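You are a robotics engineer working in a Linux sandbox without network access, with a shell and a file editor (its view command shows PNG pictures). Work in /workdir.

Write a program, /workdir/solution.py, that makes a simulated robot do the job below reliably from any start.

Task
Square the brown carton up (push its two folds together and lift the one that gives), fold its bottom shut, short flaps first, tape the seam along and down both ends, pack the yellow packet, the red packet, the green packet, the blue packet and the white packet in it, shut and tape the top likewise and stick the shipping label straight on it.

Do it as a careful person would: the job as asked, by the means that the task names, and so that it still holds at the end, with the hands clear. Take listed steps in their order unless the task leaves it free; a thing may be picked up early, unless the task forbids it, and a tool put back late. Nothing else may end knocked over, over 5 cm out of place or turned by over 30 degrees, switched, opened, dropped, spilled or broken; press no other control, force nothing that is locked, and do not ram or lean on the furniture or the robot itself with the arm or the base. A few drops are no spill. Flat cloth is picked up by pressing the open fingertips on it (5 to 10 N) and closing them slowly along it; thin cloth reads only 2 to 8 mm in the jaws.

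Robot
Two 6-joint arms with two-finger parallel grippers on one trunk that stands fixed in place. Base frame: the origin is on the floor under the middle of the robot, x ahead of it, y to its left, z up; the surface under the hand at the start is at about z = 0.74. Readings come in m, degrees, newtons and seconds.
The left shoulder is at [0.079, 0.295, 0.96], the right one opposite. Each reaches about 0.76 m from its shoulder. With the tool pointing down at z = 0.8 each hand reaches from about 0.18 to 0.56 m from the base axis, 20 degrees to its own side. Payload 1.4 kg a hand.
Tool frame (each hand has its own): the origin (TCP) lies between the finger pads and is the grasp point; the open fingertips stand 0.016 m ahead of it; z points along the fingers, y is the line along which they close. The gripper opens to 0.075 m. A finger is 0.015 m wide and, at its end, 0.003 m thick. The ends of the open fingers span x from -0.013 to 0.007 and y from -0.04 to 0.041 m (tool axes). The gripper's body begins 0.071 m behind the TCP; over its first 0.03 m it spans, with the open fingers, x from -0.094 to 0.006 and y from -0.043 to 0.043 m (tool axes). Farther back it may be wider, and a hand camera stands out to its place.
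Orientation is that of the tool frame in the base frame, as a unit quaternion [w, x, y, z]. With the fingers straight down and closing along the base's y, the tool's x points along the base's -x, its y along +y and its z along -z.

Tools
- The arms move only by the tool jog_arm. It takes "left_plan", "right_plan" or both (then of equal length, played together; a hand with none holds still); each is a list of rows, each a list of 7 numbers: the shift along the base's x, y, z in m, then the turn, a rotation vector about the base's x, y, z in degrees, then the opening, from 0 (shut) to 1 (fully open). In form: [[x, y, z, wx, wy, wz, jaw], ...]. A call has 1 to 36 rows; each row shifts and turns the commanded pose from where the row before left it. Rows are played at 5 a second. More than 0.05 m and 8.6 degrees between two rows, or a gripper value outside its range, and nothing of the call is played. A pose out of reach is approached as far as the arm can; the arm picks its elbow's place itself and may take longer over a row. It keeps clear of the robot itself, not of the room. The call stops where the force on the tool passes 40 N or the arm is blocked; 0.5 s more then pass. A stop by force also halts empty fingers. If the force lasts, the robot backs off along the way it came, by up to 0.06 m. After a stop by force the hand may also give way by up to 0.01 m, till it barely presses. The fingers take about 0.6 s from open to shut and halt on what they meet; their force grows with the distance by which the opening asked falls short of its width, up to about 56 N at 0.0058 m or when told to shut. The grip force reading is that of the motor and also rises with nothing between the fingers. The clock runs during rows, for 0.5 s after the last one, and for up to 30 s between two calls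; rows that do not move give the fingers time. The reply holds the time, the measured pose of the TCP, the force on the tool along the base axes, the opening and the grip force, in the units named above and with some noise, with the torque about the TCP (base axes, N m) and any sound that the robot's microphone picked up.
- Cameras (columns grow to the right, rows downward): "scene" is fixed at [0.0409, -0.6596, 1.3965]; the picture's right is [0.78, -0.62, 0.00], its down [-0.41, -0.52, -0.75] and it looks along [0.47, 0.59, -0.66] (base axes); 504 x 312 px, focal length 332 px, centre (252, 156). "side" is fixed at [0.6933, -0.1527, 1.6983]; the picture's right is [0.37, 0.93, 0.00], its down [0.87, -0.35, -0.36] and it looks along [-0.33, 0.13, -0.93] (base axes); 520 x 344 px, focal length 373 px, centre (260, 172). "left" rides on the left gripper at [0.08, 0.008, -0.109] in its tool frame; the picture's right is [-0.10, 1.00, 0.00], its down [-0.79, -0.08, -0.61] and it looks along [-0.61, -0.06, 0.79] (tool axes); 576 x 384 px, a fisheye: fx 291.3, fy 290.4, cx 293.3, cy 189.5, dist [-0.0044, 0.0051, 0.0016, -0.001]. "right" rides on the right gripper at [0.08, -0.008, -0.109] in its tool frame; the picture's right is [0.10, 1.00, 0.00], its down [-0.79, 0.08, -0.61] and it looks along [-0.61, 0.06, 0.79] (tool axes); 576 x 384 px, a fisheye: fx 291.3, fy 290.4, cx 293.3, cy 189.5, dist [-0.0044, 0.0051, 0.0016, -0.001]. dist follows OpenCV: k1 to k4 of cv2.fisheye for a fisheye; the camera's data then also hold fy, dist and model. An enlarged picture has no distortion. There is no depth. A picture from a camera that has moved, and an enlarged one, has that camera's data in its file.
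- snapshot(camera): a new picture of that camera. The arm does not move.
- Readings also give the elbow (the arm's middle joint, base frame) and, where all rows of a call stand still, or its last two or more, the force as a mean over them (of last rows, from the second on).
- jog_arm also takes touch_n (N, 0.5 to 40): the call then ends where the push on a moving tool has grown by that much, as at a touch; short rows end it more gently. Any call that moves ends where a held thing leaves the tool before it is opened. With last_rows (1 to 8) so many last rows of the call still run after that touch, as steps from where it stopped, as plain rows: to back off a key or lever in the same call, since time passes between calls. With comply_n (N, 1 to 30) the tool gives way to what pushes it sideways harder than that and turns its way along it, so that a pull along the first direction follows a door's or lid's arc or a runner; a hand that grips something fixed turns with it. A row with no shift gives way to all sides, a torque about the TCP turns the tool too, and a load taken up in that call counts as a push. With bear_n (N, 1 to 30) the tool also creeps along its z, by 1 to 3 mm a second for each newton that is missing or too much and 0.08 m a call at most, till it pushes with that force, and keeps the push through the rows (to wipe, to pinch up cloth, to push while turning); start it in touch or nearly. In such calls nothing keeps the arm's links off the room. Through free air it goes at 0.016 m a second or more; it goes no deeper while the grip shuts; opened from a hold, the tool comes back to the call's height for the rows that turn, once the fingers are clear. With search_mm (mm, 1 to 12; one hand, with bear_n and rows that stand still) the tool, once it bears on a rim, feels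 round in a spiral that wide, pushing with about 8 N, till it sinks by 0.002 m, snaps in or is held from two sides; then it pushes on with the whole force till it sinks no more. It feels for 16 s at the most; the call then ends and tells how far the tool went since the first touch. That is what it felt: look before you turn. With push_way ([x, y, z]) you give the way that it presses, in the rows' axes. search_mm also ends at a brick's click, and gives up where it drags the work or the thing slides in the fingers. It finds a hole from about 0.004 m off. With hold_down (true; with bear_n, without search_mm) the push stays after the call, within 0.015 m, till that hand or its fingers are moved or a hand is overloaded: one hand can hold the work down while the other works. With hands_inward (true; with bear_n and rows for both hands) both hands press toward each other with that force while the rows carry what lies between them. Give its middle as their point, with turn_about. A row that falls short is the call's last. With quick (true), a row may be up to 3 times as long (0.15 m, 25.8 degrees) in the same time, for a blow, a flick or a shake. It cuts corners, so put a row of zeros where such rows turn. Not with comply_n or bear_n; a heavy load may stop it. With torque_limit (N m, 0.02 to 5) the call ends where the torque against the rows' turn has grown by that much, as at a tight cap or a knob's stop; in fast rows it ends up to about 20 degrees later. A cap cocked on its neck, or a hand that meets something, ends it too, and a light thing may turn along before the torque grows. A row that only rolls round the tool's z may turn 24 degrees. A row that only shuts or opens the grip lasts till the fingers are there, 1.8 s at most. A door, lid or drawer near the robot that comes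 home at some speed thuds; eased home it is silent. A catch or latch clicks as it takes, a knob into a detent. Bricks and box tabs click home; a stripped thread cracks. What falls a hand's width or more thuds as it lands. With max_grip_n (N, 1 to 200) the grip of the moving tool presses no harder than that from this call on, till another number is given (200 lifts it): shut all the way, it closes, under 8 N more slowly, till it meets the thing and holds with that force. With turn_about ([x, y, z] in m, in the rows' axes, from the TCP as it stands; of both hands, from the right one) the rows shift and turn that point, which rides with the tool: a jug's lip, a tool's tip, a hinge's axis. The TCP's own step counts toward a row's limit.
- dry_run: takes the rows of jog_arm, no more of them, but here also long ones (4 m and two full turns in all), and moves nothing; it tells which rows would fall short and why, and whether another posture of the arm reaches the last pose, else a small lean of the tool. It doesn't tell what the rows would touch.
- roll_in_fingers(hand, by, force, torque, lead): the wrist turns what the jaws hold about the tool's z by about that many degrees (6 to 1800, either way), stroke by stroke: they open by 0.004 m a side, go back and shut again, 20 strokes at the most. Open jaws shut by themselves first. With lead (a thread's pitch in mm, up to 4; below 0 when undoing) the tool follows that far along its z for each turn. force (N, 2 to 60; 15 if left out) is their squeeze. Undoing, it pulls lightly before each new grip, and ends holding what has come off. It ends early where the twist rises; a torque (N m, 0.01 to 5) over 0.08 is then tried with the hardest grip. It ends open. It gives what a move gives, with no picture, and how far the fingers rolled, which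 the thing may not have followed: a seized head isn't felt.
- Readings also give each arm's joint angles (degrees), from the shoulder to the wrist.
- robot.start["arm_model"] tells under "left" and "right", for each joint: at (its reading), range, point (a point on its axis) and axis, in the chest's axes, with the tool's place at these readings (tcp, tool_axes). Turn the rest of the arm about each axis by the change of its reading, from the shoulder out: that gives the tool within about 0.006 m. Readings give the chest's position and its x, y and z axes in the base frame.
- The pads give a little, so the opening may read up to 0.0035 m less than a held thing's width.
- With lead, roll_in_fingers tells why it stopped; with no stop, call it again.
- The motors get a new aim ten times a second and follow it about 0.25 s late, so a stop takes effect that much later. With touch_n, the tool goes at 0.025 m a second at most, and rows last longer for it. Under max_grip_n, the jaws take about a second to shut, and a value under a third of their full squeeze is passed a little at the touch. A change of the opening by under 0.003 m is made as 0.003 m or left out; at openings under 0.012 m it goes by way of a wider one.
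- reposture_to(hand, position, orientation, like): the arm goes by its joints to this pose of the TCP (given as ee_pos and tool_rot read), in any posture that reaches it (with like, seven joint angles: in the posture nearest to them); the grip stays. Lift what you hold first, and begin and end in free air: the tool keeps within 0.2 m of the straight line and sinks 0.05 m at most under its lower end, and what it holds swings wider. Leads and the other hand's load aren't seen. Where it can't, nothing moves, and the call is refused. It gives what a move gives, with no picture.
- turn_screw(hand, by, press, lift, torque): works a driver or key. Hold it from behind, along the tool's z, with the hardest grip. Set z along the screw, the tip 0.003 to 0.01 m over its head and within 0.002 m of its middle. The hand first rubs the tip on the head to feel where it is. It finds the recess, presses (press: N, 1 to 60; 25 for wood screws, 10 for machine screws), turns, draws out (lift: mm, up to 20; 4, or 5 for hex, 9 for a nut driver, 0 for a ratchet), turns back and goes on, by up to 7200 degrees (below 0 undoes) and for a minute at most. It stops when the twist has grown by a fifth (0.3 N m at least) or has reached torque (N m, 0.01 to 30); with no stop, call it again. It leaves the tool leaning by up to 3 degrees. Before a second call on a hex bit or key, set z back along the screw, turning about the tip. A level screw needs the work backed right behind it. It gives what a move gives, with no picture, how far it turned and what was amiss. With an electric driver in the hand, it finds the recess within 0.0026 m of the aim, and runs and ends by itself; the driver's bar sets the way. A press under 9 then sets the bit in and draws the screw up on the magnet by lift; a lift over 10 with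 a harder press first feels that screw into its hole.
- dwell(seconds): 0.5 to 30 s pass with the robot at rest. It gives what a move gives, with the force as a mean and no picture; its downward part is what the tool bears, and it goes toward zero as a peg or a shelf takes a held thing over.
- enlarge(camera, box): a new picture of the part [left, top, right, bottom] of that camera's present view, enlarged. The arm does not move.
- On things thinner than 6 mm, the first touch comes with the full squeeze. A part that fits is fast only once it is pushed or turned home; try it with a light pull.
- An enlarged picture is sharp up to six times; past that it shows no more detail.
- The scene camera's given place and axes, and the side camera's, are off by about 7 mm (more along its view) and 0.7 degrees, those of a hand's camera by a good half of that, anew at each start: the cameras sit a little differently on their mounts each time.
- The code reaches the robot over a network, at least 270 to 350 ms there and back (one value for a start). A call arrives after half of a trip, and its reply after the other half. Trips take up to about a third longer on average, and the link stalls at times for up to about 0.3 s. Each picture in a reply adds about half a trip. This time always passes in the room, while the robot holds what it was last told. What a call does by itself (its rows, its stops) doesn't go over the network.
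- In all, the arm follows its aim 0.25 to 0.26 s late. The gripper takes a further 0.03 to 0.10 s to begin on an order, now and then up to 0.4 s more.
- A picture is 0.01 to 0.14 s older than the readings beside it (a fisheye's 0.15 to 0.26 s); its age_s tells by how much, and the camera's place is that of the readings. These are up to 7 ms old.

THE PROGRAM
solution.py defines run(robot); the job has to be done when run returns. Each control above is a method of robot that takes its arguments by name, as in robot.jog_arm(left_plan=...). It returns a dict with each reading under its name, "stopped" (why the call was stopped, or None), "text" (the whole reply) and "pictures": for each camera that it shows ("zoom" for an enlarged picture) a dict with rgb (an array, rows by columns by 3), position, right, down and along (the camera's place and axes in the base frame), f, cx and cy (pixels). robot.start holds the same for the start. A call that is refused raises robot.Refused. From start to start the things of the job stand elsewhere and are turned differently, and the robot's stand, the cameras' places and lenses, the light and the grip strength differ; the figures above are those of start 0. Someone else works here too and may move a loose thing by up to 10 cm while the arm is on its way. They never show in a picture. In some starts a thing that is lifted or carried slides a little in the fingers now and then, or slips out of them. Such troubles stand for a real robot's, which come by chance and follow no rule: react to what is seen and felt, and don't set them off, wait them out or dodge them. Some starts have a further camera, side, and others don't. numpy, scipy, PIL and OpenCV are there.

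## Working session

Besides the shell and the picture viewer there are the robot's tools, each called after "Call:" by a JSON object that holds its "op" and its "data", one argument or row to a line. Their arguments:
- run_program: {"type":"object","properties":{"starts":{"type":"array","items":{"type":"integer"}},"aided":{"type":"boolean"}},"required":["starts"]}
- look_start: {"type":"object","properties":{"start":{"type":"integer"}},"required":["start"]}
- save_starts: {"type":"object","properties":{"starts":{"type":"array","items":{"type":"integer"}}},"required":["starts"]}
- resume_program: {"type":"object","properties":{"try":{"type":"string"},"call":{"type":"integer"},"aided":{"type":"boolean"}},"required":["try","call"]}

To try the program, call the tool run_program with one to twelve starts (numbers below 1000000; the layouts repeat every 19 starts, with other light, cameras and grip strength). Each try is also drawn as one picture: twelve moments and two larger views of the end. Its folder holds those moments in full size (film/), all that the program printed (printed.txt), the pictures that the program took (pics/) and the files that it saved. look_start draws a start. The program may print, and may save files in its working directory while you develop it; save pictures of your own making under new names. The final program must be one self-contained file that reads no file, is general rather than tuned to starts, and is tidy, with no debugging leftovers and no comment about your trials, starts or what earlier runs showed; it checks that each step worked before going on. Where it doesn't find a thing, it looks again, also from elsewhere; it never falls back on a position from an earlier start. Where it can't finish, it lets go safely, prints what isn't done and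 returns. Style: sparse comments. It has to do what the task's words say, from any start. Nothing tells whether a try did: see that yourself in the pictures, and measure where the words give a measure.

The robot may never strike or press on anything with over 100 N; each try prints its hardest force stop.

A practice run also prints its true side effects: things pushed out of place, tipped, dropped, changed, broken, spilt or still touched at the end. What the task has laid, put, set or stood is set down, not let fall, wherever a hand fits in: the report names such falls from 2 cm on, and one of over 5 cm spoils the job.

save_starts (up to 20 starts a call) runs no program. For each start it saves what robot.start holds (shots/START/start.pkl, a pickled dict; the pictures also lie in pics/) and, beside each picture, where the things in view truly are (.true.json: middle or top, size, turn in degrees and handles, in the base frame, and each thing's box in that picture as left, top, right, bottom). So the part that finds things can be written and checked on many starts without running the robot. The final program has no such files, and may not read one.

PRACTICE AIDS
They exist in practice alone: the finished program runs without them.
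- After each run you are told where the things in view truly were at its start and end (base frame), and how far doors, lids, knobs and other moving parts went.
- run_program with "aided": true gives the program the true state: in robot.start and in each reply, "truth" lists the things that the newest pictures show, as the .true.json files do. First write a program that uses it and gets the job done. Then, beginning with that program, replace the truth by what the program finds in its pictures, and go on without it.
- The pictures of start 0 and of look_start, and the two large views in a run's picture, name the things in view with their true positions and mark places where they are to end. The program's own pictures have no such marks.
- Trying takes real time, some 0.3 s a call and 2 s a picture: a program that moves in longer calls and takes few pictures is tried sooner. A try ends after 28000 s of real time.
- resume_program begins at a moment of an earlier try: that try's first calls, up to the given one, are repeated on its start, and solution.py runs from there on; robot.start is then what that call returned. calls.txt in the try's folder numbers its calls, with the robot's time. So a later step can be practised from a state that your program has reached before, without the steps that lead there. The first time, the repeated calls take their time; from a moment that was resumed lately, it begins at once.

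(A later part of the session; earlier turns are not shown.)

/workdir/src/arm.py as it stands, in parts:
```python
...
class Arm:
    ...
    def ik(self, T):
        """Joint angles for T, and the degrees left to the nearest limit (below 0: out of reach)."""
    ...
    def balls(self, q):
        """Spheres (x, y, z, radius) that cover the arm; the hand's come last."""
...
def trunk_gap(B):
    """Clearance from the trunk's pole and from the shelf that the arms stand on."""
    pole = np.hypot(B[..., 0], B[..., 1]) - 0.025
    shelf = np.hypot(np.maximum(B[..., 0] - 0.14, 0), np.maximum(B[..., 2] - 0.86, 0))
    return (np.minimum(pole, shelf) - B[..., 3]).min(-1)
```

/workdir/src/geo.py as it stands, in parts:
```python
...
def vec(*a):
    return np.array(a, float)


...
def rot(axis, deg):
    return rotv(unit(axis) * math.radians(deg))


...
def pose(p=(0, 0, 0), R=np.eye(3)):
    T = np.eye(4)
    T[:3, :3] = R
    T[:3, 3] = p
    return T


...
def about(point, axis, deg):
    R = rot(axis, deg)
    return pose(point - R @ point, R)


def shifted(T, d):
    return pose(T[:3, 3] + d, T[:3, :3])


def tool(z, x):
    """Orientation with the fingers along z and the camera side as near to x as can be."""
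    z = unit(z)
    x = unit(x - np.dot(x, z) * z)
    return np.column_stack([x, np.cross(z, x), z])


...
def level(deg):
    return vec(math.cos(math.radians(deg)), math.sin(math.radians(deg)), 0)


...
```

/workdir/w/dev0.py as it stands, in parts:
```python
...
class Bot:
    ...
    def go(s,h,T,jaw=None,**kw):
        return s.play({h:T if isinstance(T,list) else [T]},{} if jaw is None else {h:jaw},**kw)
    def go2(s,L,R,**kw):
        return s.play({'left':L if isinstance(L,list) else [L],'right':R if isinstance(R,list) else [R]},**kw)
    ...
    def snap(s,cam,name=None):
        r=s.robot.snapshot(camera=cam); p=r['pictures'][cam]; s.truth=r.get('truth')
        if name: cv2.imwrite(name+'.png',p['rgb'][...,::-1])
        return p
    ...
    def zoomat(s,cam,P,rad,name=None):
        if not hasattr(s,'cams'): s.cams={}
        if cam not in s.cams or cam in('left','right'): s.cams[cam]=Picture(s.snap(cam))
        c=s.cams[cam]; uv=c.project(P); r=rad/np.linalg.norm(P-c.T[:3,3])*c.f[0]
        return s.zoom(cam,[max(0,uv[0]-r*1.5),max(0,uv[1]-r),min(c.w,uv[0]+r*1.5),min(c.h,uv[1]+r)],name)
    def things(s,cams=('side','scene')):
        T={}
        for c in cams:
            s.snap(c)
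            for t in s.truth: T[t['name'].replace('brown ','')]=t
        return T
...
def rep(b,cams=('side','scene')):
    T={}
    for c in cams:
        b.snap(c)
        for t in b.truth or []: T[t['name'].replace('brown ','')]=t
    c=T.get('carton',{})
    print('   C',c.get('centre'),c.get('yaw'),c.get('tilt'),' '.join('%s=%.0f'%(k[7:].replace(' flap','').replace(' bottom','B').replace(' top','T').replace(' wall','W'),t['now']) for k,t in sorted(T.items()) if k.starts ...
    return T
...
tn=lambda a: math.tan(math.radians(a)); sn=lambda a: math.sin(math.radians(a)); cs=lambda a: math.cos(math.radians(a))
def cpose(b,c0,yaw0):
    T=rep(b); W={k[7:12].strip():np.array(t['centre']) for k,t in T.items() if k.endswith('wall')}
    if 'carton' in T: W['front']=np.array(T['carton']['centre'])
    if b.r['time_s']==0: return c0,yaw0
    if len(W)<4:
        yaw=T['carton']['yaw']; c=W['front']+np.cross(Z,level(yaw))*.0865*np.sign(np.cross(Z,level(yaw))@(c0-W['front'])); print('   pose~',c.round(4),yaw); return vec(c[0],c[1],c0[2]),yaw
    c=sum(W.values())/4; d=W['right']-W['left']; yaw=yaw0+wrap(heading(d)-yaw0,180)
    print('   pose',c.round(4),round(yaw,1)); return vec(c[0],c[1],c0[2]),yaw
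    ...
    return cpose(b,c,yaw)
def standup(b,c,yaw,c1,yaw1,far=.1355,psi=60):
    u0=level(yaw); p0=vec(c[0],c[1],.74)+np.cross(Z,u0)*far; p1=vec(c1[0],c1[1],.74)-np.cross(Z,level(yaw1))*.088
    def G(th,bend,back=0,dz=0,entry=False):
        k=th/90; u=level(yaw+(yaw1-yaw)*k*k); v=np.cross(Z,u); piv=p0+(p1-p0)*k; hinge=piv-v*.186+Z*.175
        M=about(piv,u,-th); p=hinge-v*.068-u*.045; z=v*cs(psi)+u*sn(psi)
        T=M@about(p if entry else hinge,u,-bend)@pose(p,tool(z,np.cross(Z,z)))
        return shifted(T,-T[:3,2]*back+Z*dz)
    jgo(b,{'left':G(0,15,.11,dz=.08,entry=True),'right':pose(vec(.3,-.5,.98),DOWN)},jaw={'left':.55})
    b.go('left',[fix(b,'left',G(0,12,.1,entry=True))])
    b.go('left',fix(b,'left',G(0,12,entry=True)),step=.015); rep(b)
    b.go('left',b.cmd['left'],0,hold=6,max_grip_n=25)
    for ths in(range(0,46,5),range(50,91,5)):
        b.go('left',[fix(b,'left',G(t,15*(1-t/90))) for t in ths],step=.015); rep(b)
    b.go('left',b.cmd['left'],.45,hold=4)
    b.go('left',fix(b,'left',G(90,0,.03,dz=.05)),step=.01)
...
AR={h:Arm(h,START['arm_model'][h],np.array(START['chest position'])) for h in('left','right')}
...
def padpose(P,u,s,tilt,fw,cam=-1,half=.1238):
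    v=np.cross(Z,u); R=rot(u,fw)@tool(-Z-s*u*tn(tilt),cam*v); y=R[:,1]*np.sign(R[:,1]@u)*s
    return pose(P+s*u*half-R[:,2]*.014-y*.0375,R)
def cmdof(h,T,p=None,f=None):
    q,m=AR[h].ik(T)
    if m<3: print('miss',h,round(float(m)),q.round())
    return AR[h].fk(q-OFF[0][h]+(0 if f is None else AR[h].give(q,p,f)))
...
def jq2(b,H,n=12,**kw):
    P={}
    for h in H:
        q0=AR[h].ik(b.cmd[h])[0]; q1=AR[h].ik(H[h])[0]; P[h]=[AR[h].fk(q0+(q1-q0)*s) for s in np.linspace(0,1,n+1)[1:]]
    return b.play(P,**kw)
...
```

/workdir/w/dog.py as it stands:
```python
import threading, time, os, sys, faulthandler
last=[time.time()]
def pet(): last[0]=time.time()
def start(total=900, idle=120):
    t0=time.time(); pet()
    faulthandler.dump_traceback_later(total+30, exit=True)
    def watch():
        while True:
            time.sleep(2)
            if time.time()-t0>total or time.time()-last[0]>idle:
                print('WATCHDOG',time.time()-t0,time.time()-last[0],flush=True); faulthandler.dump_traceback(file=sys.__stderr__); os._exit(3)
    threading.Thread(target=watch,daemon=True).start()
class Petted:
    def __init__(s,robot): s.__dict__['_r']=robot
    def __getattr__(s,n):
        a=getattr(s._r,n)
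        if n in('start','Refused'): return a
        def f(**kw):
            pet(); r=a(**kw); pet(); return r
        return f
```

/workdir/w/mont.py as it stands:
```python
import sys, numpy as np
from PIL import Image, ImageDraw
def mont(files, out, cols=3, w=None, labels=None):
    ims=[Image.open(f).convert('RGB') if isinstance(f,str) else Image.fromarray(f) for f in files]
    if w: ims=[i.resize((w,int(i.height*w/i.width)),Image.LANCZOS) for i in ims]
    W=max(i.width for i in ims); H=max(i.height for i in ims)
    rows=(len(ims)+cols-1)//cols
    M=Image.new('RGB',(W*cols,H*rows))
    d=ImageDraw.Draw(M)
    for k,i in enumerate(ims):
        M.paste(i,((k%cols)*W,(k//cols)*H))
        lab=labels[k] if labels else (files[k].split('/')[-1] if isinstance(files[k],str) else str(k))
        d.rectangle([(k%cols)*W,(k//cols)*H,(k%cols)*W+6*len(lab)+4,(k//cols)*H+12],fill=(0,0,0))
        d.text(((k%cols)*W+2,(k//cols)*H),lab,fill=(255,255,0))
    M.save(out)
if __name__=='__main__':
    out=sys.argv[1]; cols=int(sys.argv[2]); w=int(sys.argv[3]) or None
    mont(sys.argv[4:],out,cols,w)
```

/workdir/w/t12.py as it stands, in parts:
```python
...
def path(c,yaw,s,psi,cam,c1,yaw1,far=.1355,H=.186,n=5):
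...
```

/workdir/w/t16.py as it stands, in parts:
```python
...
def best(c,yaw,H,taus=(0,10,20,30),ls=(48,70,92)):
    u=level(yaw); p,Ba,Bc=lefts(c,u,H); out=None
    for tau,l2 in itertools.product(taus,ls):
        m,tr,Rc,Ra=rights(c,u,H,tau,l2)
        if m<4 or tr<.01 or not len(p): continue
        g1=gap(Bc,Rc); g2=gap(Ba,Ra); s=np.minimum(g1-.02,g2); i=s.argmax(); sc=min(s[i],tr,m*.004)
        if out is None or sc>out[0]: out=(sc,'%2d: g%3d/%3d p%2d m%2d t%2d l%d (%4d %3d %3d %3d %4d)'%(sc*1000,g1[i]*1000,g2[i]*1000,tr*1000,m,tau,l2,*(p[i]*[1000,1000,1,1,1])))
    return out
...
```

Call:
{"op": "resume_program", "data": {
  "try": "057_start0",
  "call": 255,
  "aided": true
}}

```text
start 0: the program ran to its end; ended at 479 s after 36 calls; force stops 0; side effects: none; picture: runs/058_start0/film.png
truly, at the start (base frame, m): brown carton middle [0.377, -0.099, 0.742], turned -89.0 degrees; yellow packet middle [0.328, 0.108, 0.757], turned 93.0 degrees; brown carton inside top [0.332, -0.1, 0.828], turned -89.0 degrees; red packet middle [0.227, 0.166, 0.757], turned 83.0 degrees; green packet middle [0.424, 0.13, 0.757], turned -78.0 degrees; blue packet middle [0.408, 0.246, 0.757], turned 23.0 degrees; white packet middle [0.558, 0.033, 0.757], turned -92.0 degrees; shipping label middle [0.582, 0.194, 0.815], turned -97.0 degrees; brown carton left bottom flap middle [0.286, -0.066, 0.749], turned to 0.0 degrees (shut 90.0, open 0.0); brown carton front bottom flap middle [0.283, -0.101, 0.742], turned to 0.0 degrees (shut 90.0, open 0.0); brown carton left wall middle [0.376, -0.064, 0.749], turned to 2.0 degrees (shut 90.0, open 0.0); brown carton back bottom flap middle [0.286, -0.271, 0.752], turned to 0.0 degrees (shut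 90.0, open 0.0); brown carton left top flap middle [0.466, -0.062, 0.749], turned to 0.0 degrees (shut 90.0, open 0.0); label feeder middle [0.608, 0.191, 0.777], turned -97.0 degrees; brown carton front top flap middle [0.471, -0.097, 0.742], turned to 0.0 degrees (shut 90.0, open 0.0); brown carton back wall middle [0.38, -0.269, 0.752], turned to 178.0 degrees (shut 90.0, open 0.0)
truly, at the end (base frame, m): brown carton middle [0.468, -0.171, 0.915], turned -73.0 degrees; yellow packet middle [0.328, 0.108, 0.757], turned 93.0 degrees; brown carton inside top [0.511, -0.158, 0.829], turned -73.0 degrees; red packet middle [0.227, 0.166, 0.757], turned 83.0 degrees; green packet middle [0.424, 0.13, 0.757], turned -78.0 degrees; blue packet middle [0.408, 0.246, 0.757], turned 23.0 degrees; white packet middle [0.558, 0.033, 0.757], turned -92.0 degrees; shipping label middle [0.582, 0.194, 0.815], turned -97.0 degrees; brown carton left wall middle [0.433, -0.054, 0.828], turned to 89.7 degrees (shut 90.0, open 0.0); brown carton right wall middle [0.504, -0.288, 0.828], turned to 89.7 degrees (shut 90.0, open 0.0); brown carton front top flap middle [0.379, -0.198, 0.915], turned to 0.4 degrees (shut 90.0, open 0.0); brown carton left bottom flap middle [0.49, -0.082, 0.829], turned to 89.9 degrees (shut 90.0, open 0.0); brown carton left top flap middle [0.347, -0.081, 0.828], turned to 1.1 degrees (shut 90.0, open 0.0); brown carton right bottom flap middle [0.536, -0.233, 0.828], turned to 89.9 degrees (shut 90.0, open 0.0); brown carton front bottom flap middle [0.517, -0.156, 0.872], turned to 90.1 degrees (shut 90.0, open 0.0); brown carton right top flap middle [0.418, -0.314, 0.829], turned to 0.0 degrees (shut 90.0, open 0.0)
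truly, parts that move: brown carton left bottom flap turns from 90 (shut) to 0 (open) degrees: 0 at the start, 0 to 90 on the way, 89.9 at the end; brown carton front bottom flap turns from 90 (shut) to 0 (open) degrees: 0 at the start, 0 to 90.2 on the way, 90.1 at the end; brown carton left wall turns from 90 (shut) to 0 (open) degrees: 2 at the start, 2 to 89.7 on the way, 89.7 at the end; brown carton back bottom flap turns from 90 (shut) to 0 (open) degrees: 0 at the start, 0 to 90.2 on the way, 90.2 at the end; brown carton left top flap turns from 90 (shut) to 0 (open) degrees: 0 at the start, 0 to 1.1 on the way, 1.1 at the end; brown carton front top flap turns from 90 (shut) to 0 (open) degrees: 0 at the start, 0 to 0.4 on the way, 0.4 at the end; brown carton back wall turns from 90 (shut) to 0 (open) degrees: 178 at the start, 90.3 to 178 on the way, 90.3 at the end; brown carton right bottom flap turns from 90 (shut) to 0 (open) degrees: 90 at the start, 89.9 to 90 on the way, 89.9 at the end
```

```bash
cd /workdir; d=$(./last); echo $d; cat $d/log.txt | cut -c1-170 ; python3 w/mont.py w/a.png 2 500 $d/b?.png; tail -1 $d/calls.txt
```

```text
/workdir/runs/058_start0
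   C [0.32, -0.218, 0.876] -73.0 90 backB=90 backW=90 frontB=90 leftB=90 leftW=90 rightB=90 rightW=90
   pose [ 0.4038 -0.1935  0.876 ] -73.3
t449 l p[ 0.25  -0.1    0.953] e[-3.  2. -5.] er1.6 F[ 0.9 -5.7  0.3] o0.0748 g0 q[ 73  10 111  19 127  63]
t449 r p[ 0.331 -0.354  0.952] e[-2.  2. -1.] er2.3 F[ 3.3 -4.7  1.4] o0.0748 g0 q[-33   2 116  62  40 -64]
t451 l p[ 0.282 -0.122  0.908] e[ 0.  4. -0.] er0.7 F[-2.   5.9  0. ] o0.0748 g0 q[ 70  20 111   8 126  61]
t451 r p[ 0.343 -0.318  0.905] e[-0.  3.  1.] er0.4 F[ 3.7 -4.8 -0.5] o0.0748 g0 q[-26   1 129  40  39 -54]
   C [0.32, -0.218, 0.876] -73.0 90 backB=90 frontB=90 leftB=90 leftW=90 rightB=90 rightW=90
=====
t454 l p[ 0.28  -0.13   0.913] e[-0. 16. -7.] er4.3 F[-3.2  7.8  0.5] o0.0750 g1 q[ 71  20 109   8 126  61]
t454 r p[ 0.345 -0.31   0.905] e[10. -9. -4.] er4.9 F[-2.8 -2.1 -1.7] o0.0750 g1 q[-24   0 130  37  39 -52]
   C [0.323, -0.216, 0.877] -72.0 90 backB=90 frontB=90 leftB=90 leftW=90 rightB=90 rightW=90
t458 l p[ 0.283 -0.13   0.937] e[ -1.  16. -11.] er4.6 F[-0.7  3.1 -4.1] o0.0750 g2 q[ 69  18 104  16 121  63]
t458 r p[ 0.353 -0.308  0.935] e[15. -9. -3.] er5.9 F[-2.8 -2.9 -2.5] o0.0750 g1 q[-22   0 121  47  42 -50]
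   C [0.322, -0.216, 0.903] -71.0 98 backB=90 frontB=90 leftB=90 leftW=90 rightB=90 rightW=90
t460 l p[ 0.287 -0.129  0.964] e[ -0.  16. -12.] er4.8 F[-1.4  3.8 -4.8] o0.0750 g1 q[ 66  17  98  26 115  65]
t460 r p[ 0.355 -0.308  0.962] e[15. -9. -4.] er5.9 F[-4.2 -2.8 -3. ] o0.0750 g1 q[-20   2 111  58  46 -48]
   C [0.323, -0.216, 0.933] -70.0 111 backB=90 frontB=90 leftB=90 leftW=90 rightB=90 rightW=90
t463 l p[ 0.29  -0.127  1.001] e[ -2.  17. -11.] er4.3 F[-4.8 10.3 -4.3] o0.0750 g2 q[ 62  17  88  38 106  67]
t463 r p[ 0.359 -0.306  0.997] e[14. -9. -6.] er5.7 F[-4.3 -2.  -2.6] o0.0750 g1 q[-17   7  97  72  51 -44]
   C [0.325, -0.214, 0.979] -71.0 154 backB=90 frontB=90 leftB=90 leftW=90 rightB=90 rightW=90
t468 l p[ 0.355 -0.102  0.974] e[ -7.  21. -15.] er5.8 F[-4.1  7.3 -0.4] o0.0750 g2 q[52 22 87 34 99 60]
t468 r p[ 0.421 -0.28   0.974] e[ 6. -7. -5.] er3.8 F[-6.1 -2.5 -2.8] o0.0750 g1 q[-10  20  87  67  52 -36]
   C [0.391, -0.19, 0.956] -71.0 157 frontB=90 leftB=90 leftW=90 rightB=90 rightW=90
t470 l p[ 0.387 -0.092  0.957] e[ -8.  22. -16.] er6.0 F[-8.2 10.  -2.9] o0.0750 g2 q[48 25 86 32 97 57]
t470 r p[ 0.454 -0.269  0.96 ] e[ 6. -7. -4.] er3.9 F[-6.  -3.3 -1.3] o0.0750 g0 q[ -8  26  81  64  52 -33]
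   C [0.426, -0.18, 0.942] -72.0 167 frontB=90 leftB=90 leftW=90 rightB=90 rightW=90
t473 l p[ 0.423 -0.082  0.93 ] e[ -7.  23. -17.] er6.2 F[-7.6 10.3 -0.8] o0.0750 g1 q[44 30 85 28 94 53]
t473 r p[ 0.49  -0.258  0.934] e[ 7. -8. -3.] er3.8 F[-6.7 -2.9 -2.1] o0.0750 g1 q[ -6  34  74  61  52 -30]
   C [0.464, -0.167, 0.918] -72.0 179 frontB=90 leftB=90 leftW=90 rightB=90 rightW=90
t478 l p[ 0.424 -0.051  0.992] e[ 2.  1. -2.] er1.1 F[-0.3 -0.2 -3.3] o0.0748 g0 q[41 22 84 34 93 51]
t478 r p[ 0.504 -0.3    0.992] e[4. 5. 2.] er1.3 F[-10.2   3.   -3.7] o0.0748 g0 q[-10  41  49  81  53 -34]
   C [0.468, -0.171, 0.915] -73.0 180 frontB=90 leftB=90 leftW=90 rightB=90 rightW=90
291 479.2 s enlarge
```

View /workdir/w/a.png

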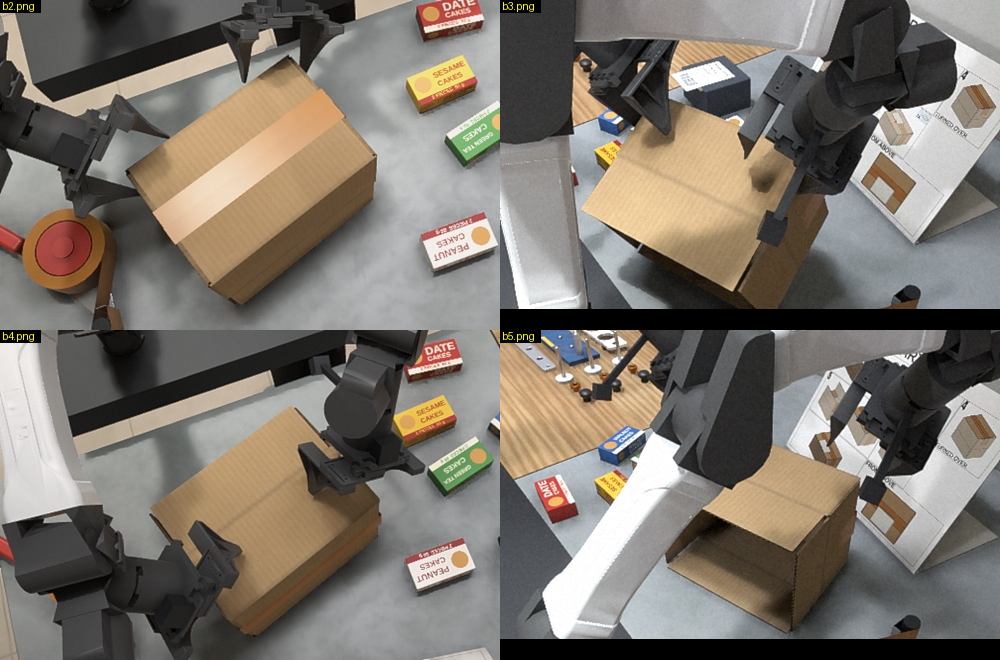

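```bash
cd /workdir
python3 - <<'E'
s=open('w/dev0.py').read()
s=s.replace("def standup(b,c,yaw,c1,yaw1,far=.1355,psi=60):","def standup(b,c,yaw,c1,yaw1,far=.1355,psi=60):\n    dep=far+.0505").replace("hinge=piv-v*.186+Z*.175\n        M=about(piv,u,-th); p=","hinge=piv-v*dep+Z*.175\n        M=about(piv,u,-th); p=")
s+='''
def pack(b,c,yaw,name,a,w,beta,e,layer=0,force=8,tag=None):
    u=level(yaw); v=np.cross(Z,u); T=b.things(('side','scene'))[name+' packet']; p=np.array(T['centre']); best=None
    g=pose(vec(-e,0,.017),rot(Y,-beta)@tool(-Z,X)@np.eye(3))
    g=pose(vec(-e,0,.013),tool(-Z-X*tn(beta),X))
    for k in(0,180):
        G=pose(p,rot(Z,T['yaw']+k))@g; q,m=AR['left'].ik(G); sc=min(m,1000*trunk_gap(AR['left'].balls(q)[2:]))
        if best is None or sc>best[0]: best=(sc,G)
    G=best[1]; print(name,'score',best[0])
    C=lambda T:cmdof('left',T)
    jq2(b,{'left':C(shifted(G,Z*.12))},jaw={'left':.95},show=False); b.go('left',C(shifted(G,Z*.04)),show=False); b.go('left',C(G),step=.012,hold=1)
    b.go('left',b.cmd['left'],0,hold=7,max_grip_n=force)
    b.go('left',C(shifted(G,Z*.20)),step=.03)
    sg=np.sign(w); Pk=about(vec(c[0],c[1],.747+.034*layer)+u*a+v*(w+sg*.025),u,sg*-8*0)@pose(vec(c[0],c[1],.747+.017+.034*layer)+u*a+v*w,rot(u,sg*8)@rot(Z,yaw+180))
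    D=shifted(Pk@g,Z*(.004 if w else .001))
    jq2(b,{'left':C(pose(vec(*D[:2,3],.98),D[:3,:3]))},n=16)
    b.go('left',[C(shifted(D,Z*.06))],step=.025,show=False); b.go('left',[C(D)],step=.012,hold=1); rep(b)
    if tag: b.zoomat('side',c,.2,tag); b.snap('left',tag+'h')
    b.go('left',b.cmd['left'],.78,hold=3,show=False)
    b.go('left',C(pose(vec(*D[:2,3],.95),D[:3,:3])),step=.025,show=False)
    T=b.things(('side','left')).get(name+' packet'); 
    if T: d=np.array(T['centre'])-c; print('   placed',round(d@u,3),round(d@v,3),T['centre'][2],T['yaw'],T['tilt'])
from arm import trunk_gap
'''
open('w/dev0.py','w').write(s)
E
cat > solution.py <<'E'
import sys; sys.path.insert(0,'/workdir/w')
from dev0 import *
def run(robot):
    sys.stdout=open('log.txt','w',buffering=1)
    b=Bot(robot,1200,'058_start0')
    b.go2(shifted(b.cmd['left'],vec(-.08,.08,.02)),shifted(b.cmd['right'],vec(-.08,-.08,0)),show=False)
    standup(b,vec(.468,-.171,.74),-73,vec(.385,-.18,0),-42,far=.054)
    c,yaw=cpose(b,vec(.385,-.18,.841),-42)
    b.go('left',shifted(b.cmd['left'],-level(yaw)*.1+Z*.04),show=False); print('=====')
    pack(b,c,yaw,'yellow',.055,.032,12,-.025,tag='b0')
    c,yaw=cpose(b,c,yaw); pack(b,c,yaw,'red',.055,-.032,12,-.025,tag='b1')
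    c,yaw=cpose(b,c,yaw); pack(b,c,yaw,'green',-.047,.032,0,.035,tag='b2')
    c,yaw=cpose(b,c,yaw); pack(b,c,yaw,'blue',-.047,-.032,0,.035)
    c,yaw=cpose(b,c,yaw); pack(b,c,yaw,'white',0,0,0,0,1)
    b.go('left',shifted(b.cmd['left'],-level(yaw)*.2+Z*.04),show=False); b.zoomat('side',c,.2,'b5')
E
cd w; python3 fake0.py 0; grep -i "miss\|reach\|score" /tmp/fk/log.txt | head -20
```

```text
yellow score 51.04925993592276
miss left -135 [ 47.  65.  14.  87.  88. -43.]
miss left -75 [ 47.  78.  14.  74.  88. -43.]
miss left -63 [ 47.  84.  14.  68.  88. -43.]
miss left -119 [ 47.  68.  14.  85.  88. -43.]
red score 23.634595283002596
miss left -143 [ 48.  65.  14.  97.  76. -40.]
   >> ['left hand out of reach: row 12 miss 0.011 q [ 45.  44.  40.  88.  77. -45.]']
miss left -82 [ 48.  78.  14.  85.  76. -40.]
miss left -69 [ 48.  83.  14.  79.  76. -40.]
miss left -126 [ 48.  68.  14.  95.  76. -40.]
   >> ['left hand out of reach: row 6 miss 0.020 q [ 48.  65.  19.  88.  76. -40.]']
green score 38.21165491219134
miss left -4 [ 33.  46.  42.  92.  90. -45.]
   >> ['left hand out of reach: row 7 miss 0.017 q [ 33.  46.  42.  88.  90. -45.]']
miss left -142 [ 46.  66.  14.  95.  96. -43.]
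   >> ['left hand out of reach: row 2 miss 0.004 q [ 35.  48.  39.  88.  91. -45.]']
miss left -83 [ 46.  78.  14.  83.  96. -43.]
miss left -71 [ 46.  84.  14.  77.  96. -43.]
miss left -126 [ 46.  68.  14.  93.  96. -43.]
```

```bash
cd /workdir; ls; ls runs | tail -8; cat solution.py; wc -l w/dev0.py src/*.py
```

```text
last
pics
runs
shots
solution.py
src
start0
w
051_start0
052_start0
053_start0
054_start0
055_start0
056_start0
057_start0
058_start0
import sys; sys.path.insert(0,'/workdir/w')
from dev0 import *
def run(robot):
    sys.stdout=open('log.txt','w',buffering=1)
    b=Bot(robot,1200,'058_start0')
    b.go2(shifted(b.cmd['left'],vec(-.08,.08,.02)),shifted(b.cmd['right'],vec(-.08,-.08,0)),show=False)
    standup(b,vec(.468,-.171,.74),-73,vec(.385,-.18,0),-42,far=.054)
    c,yaw=cpose(b,vec(.385,-.18,.841),-42)
    b.go('left',shifted(b.cmd['left'],-level(yaw)*.1+Z*.04),show=False); print('=====')
    pack(b,c,yaw,'yellow',.055,.032,12,-.025,tag='b0')
    c,yaw=cpose(b,c,yaw); pack(b,c,yaw,'red',.055,-.032,12,-.025,tag='b1')
    c,yaw=cpose(b,c,yaw); pack(b,c,yaw,'green',-.047,.032,0,.035,tag='b2')
    c,yaw=cpose(b,c,yaw); pack(b,c,yaw,'blue',-.047,-.032,0,.035)
    c,yaw=cpose(b,c,yaw); pack(b,c,yaw,'white',0,0,0,0,1)
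    b.go('left',shifted(b.cmd['left'],-level(yaw)*.2+Z*.04),show=False); b.zoomat('side',c,.2,'b5')
  377 w/dev0.py
  111 src/arm.py
  173 src/geo.py
  661 total
```

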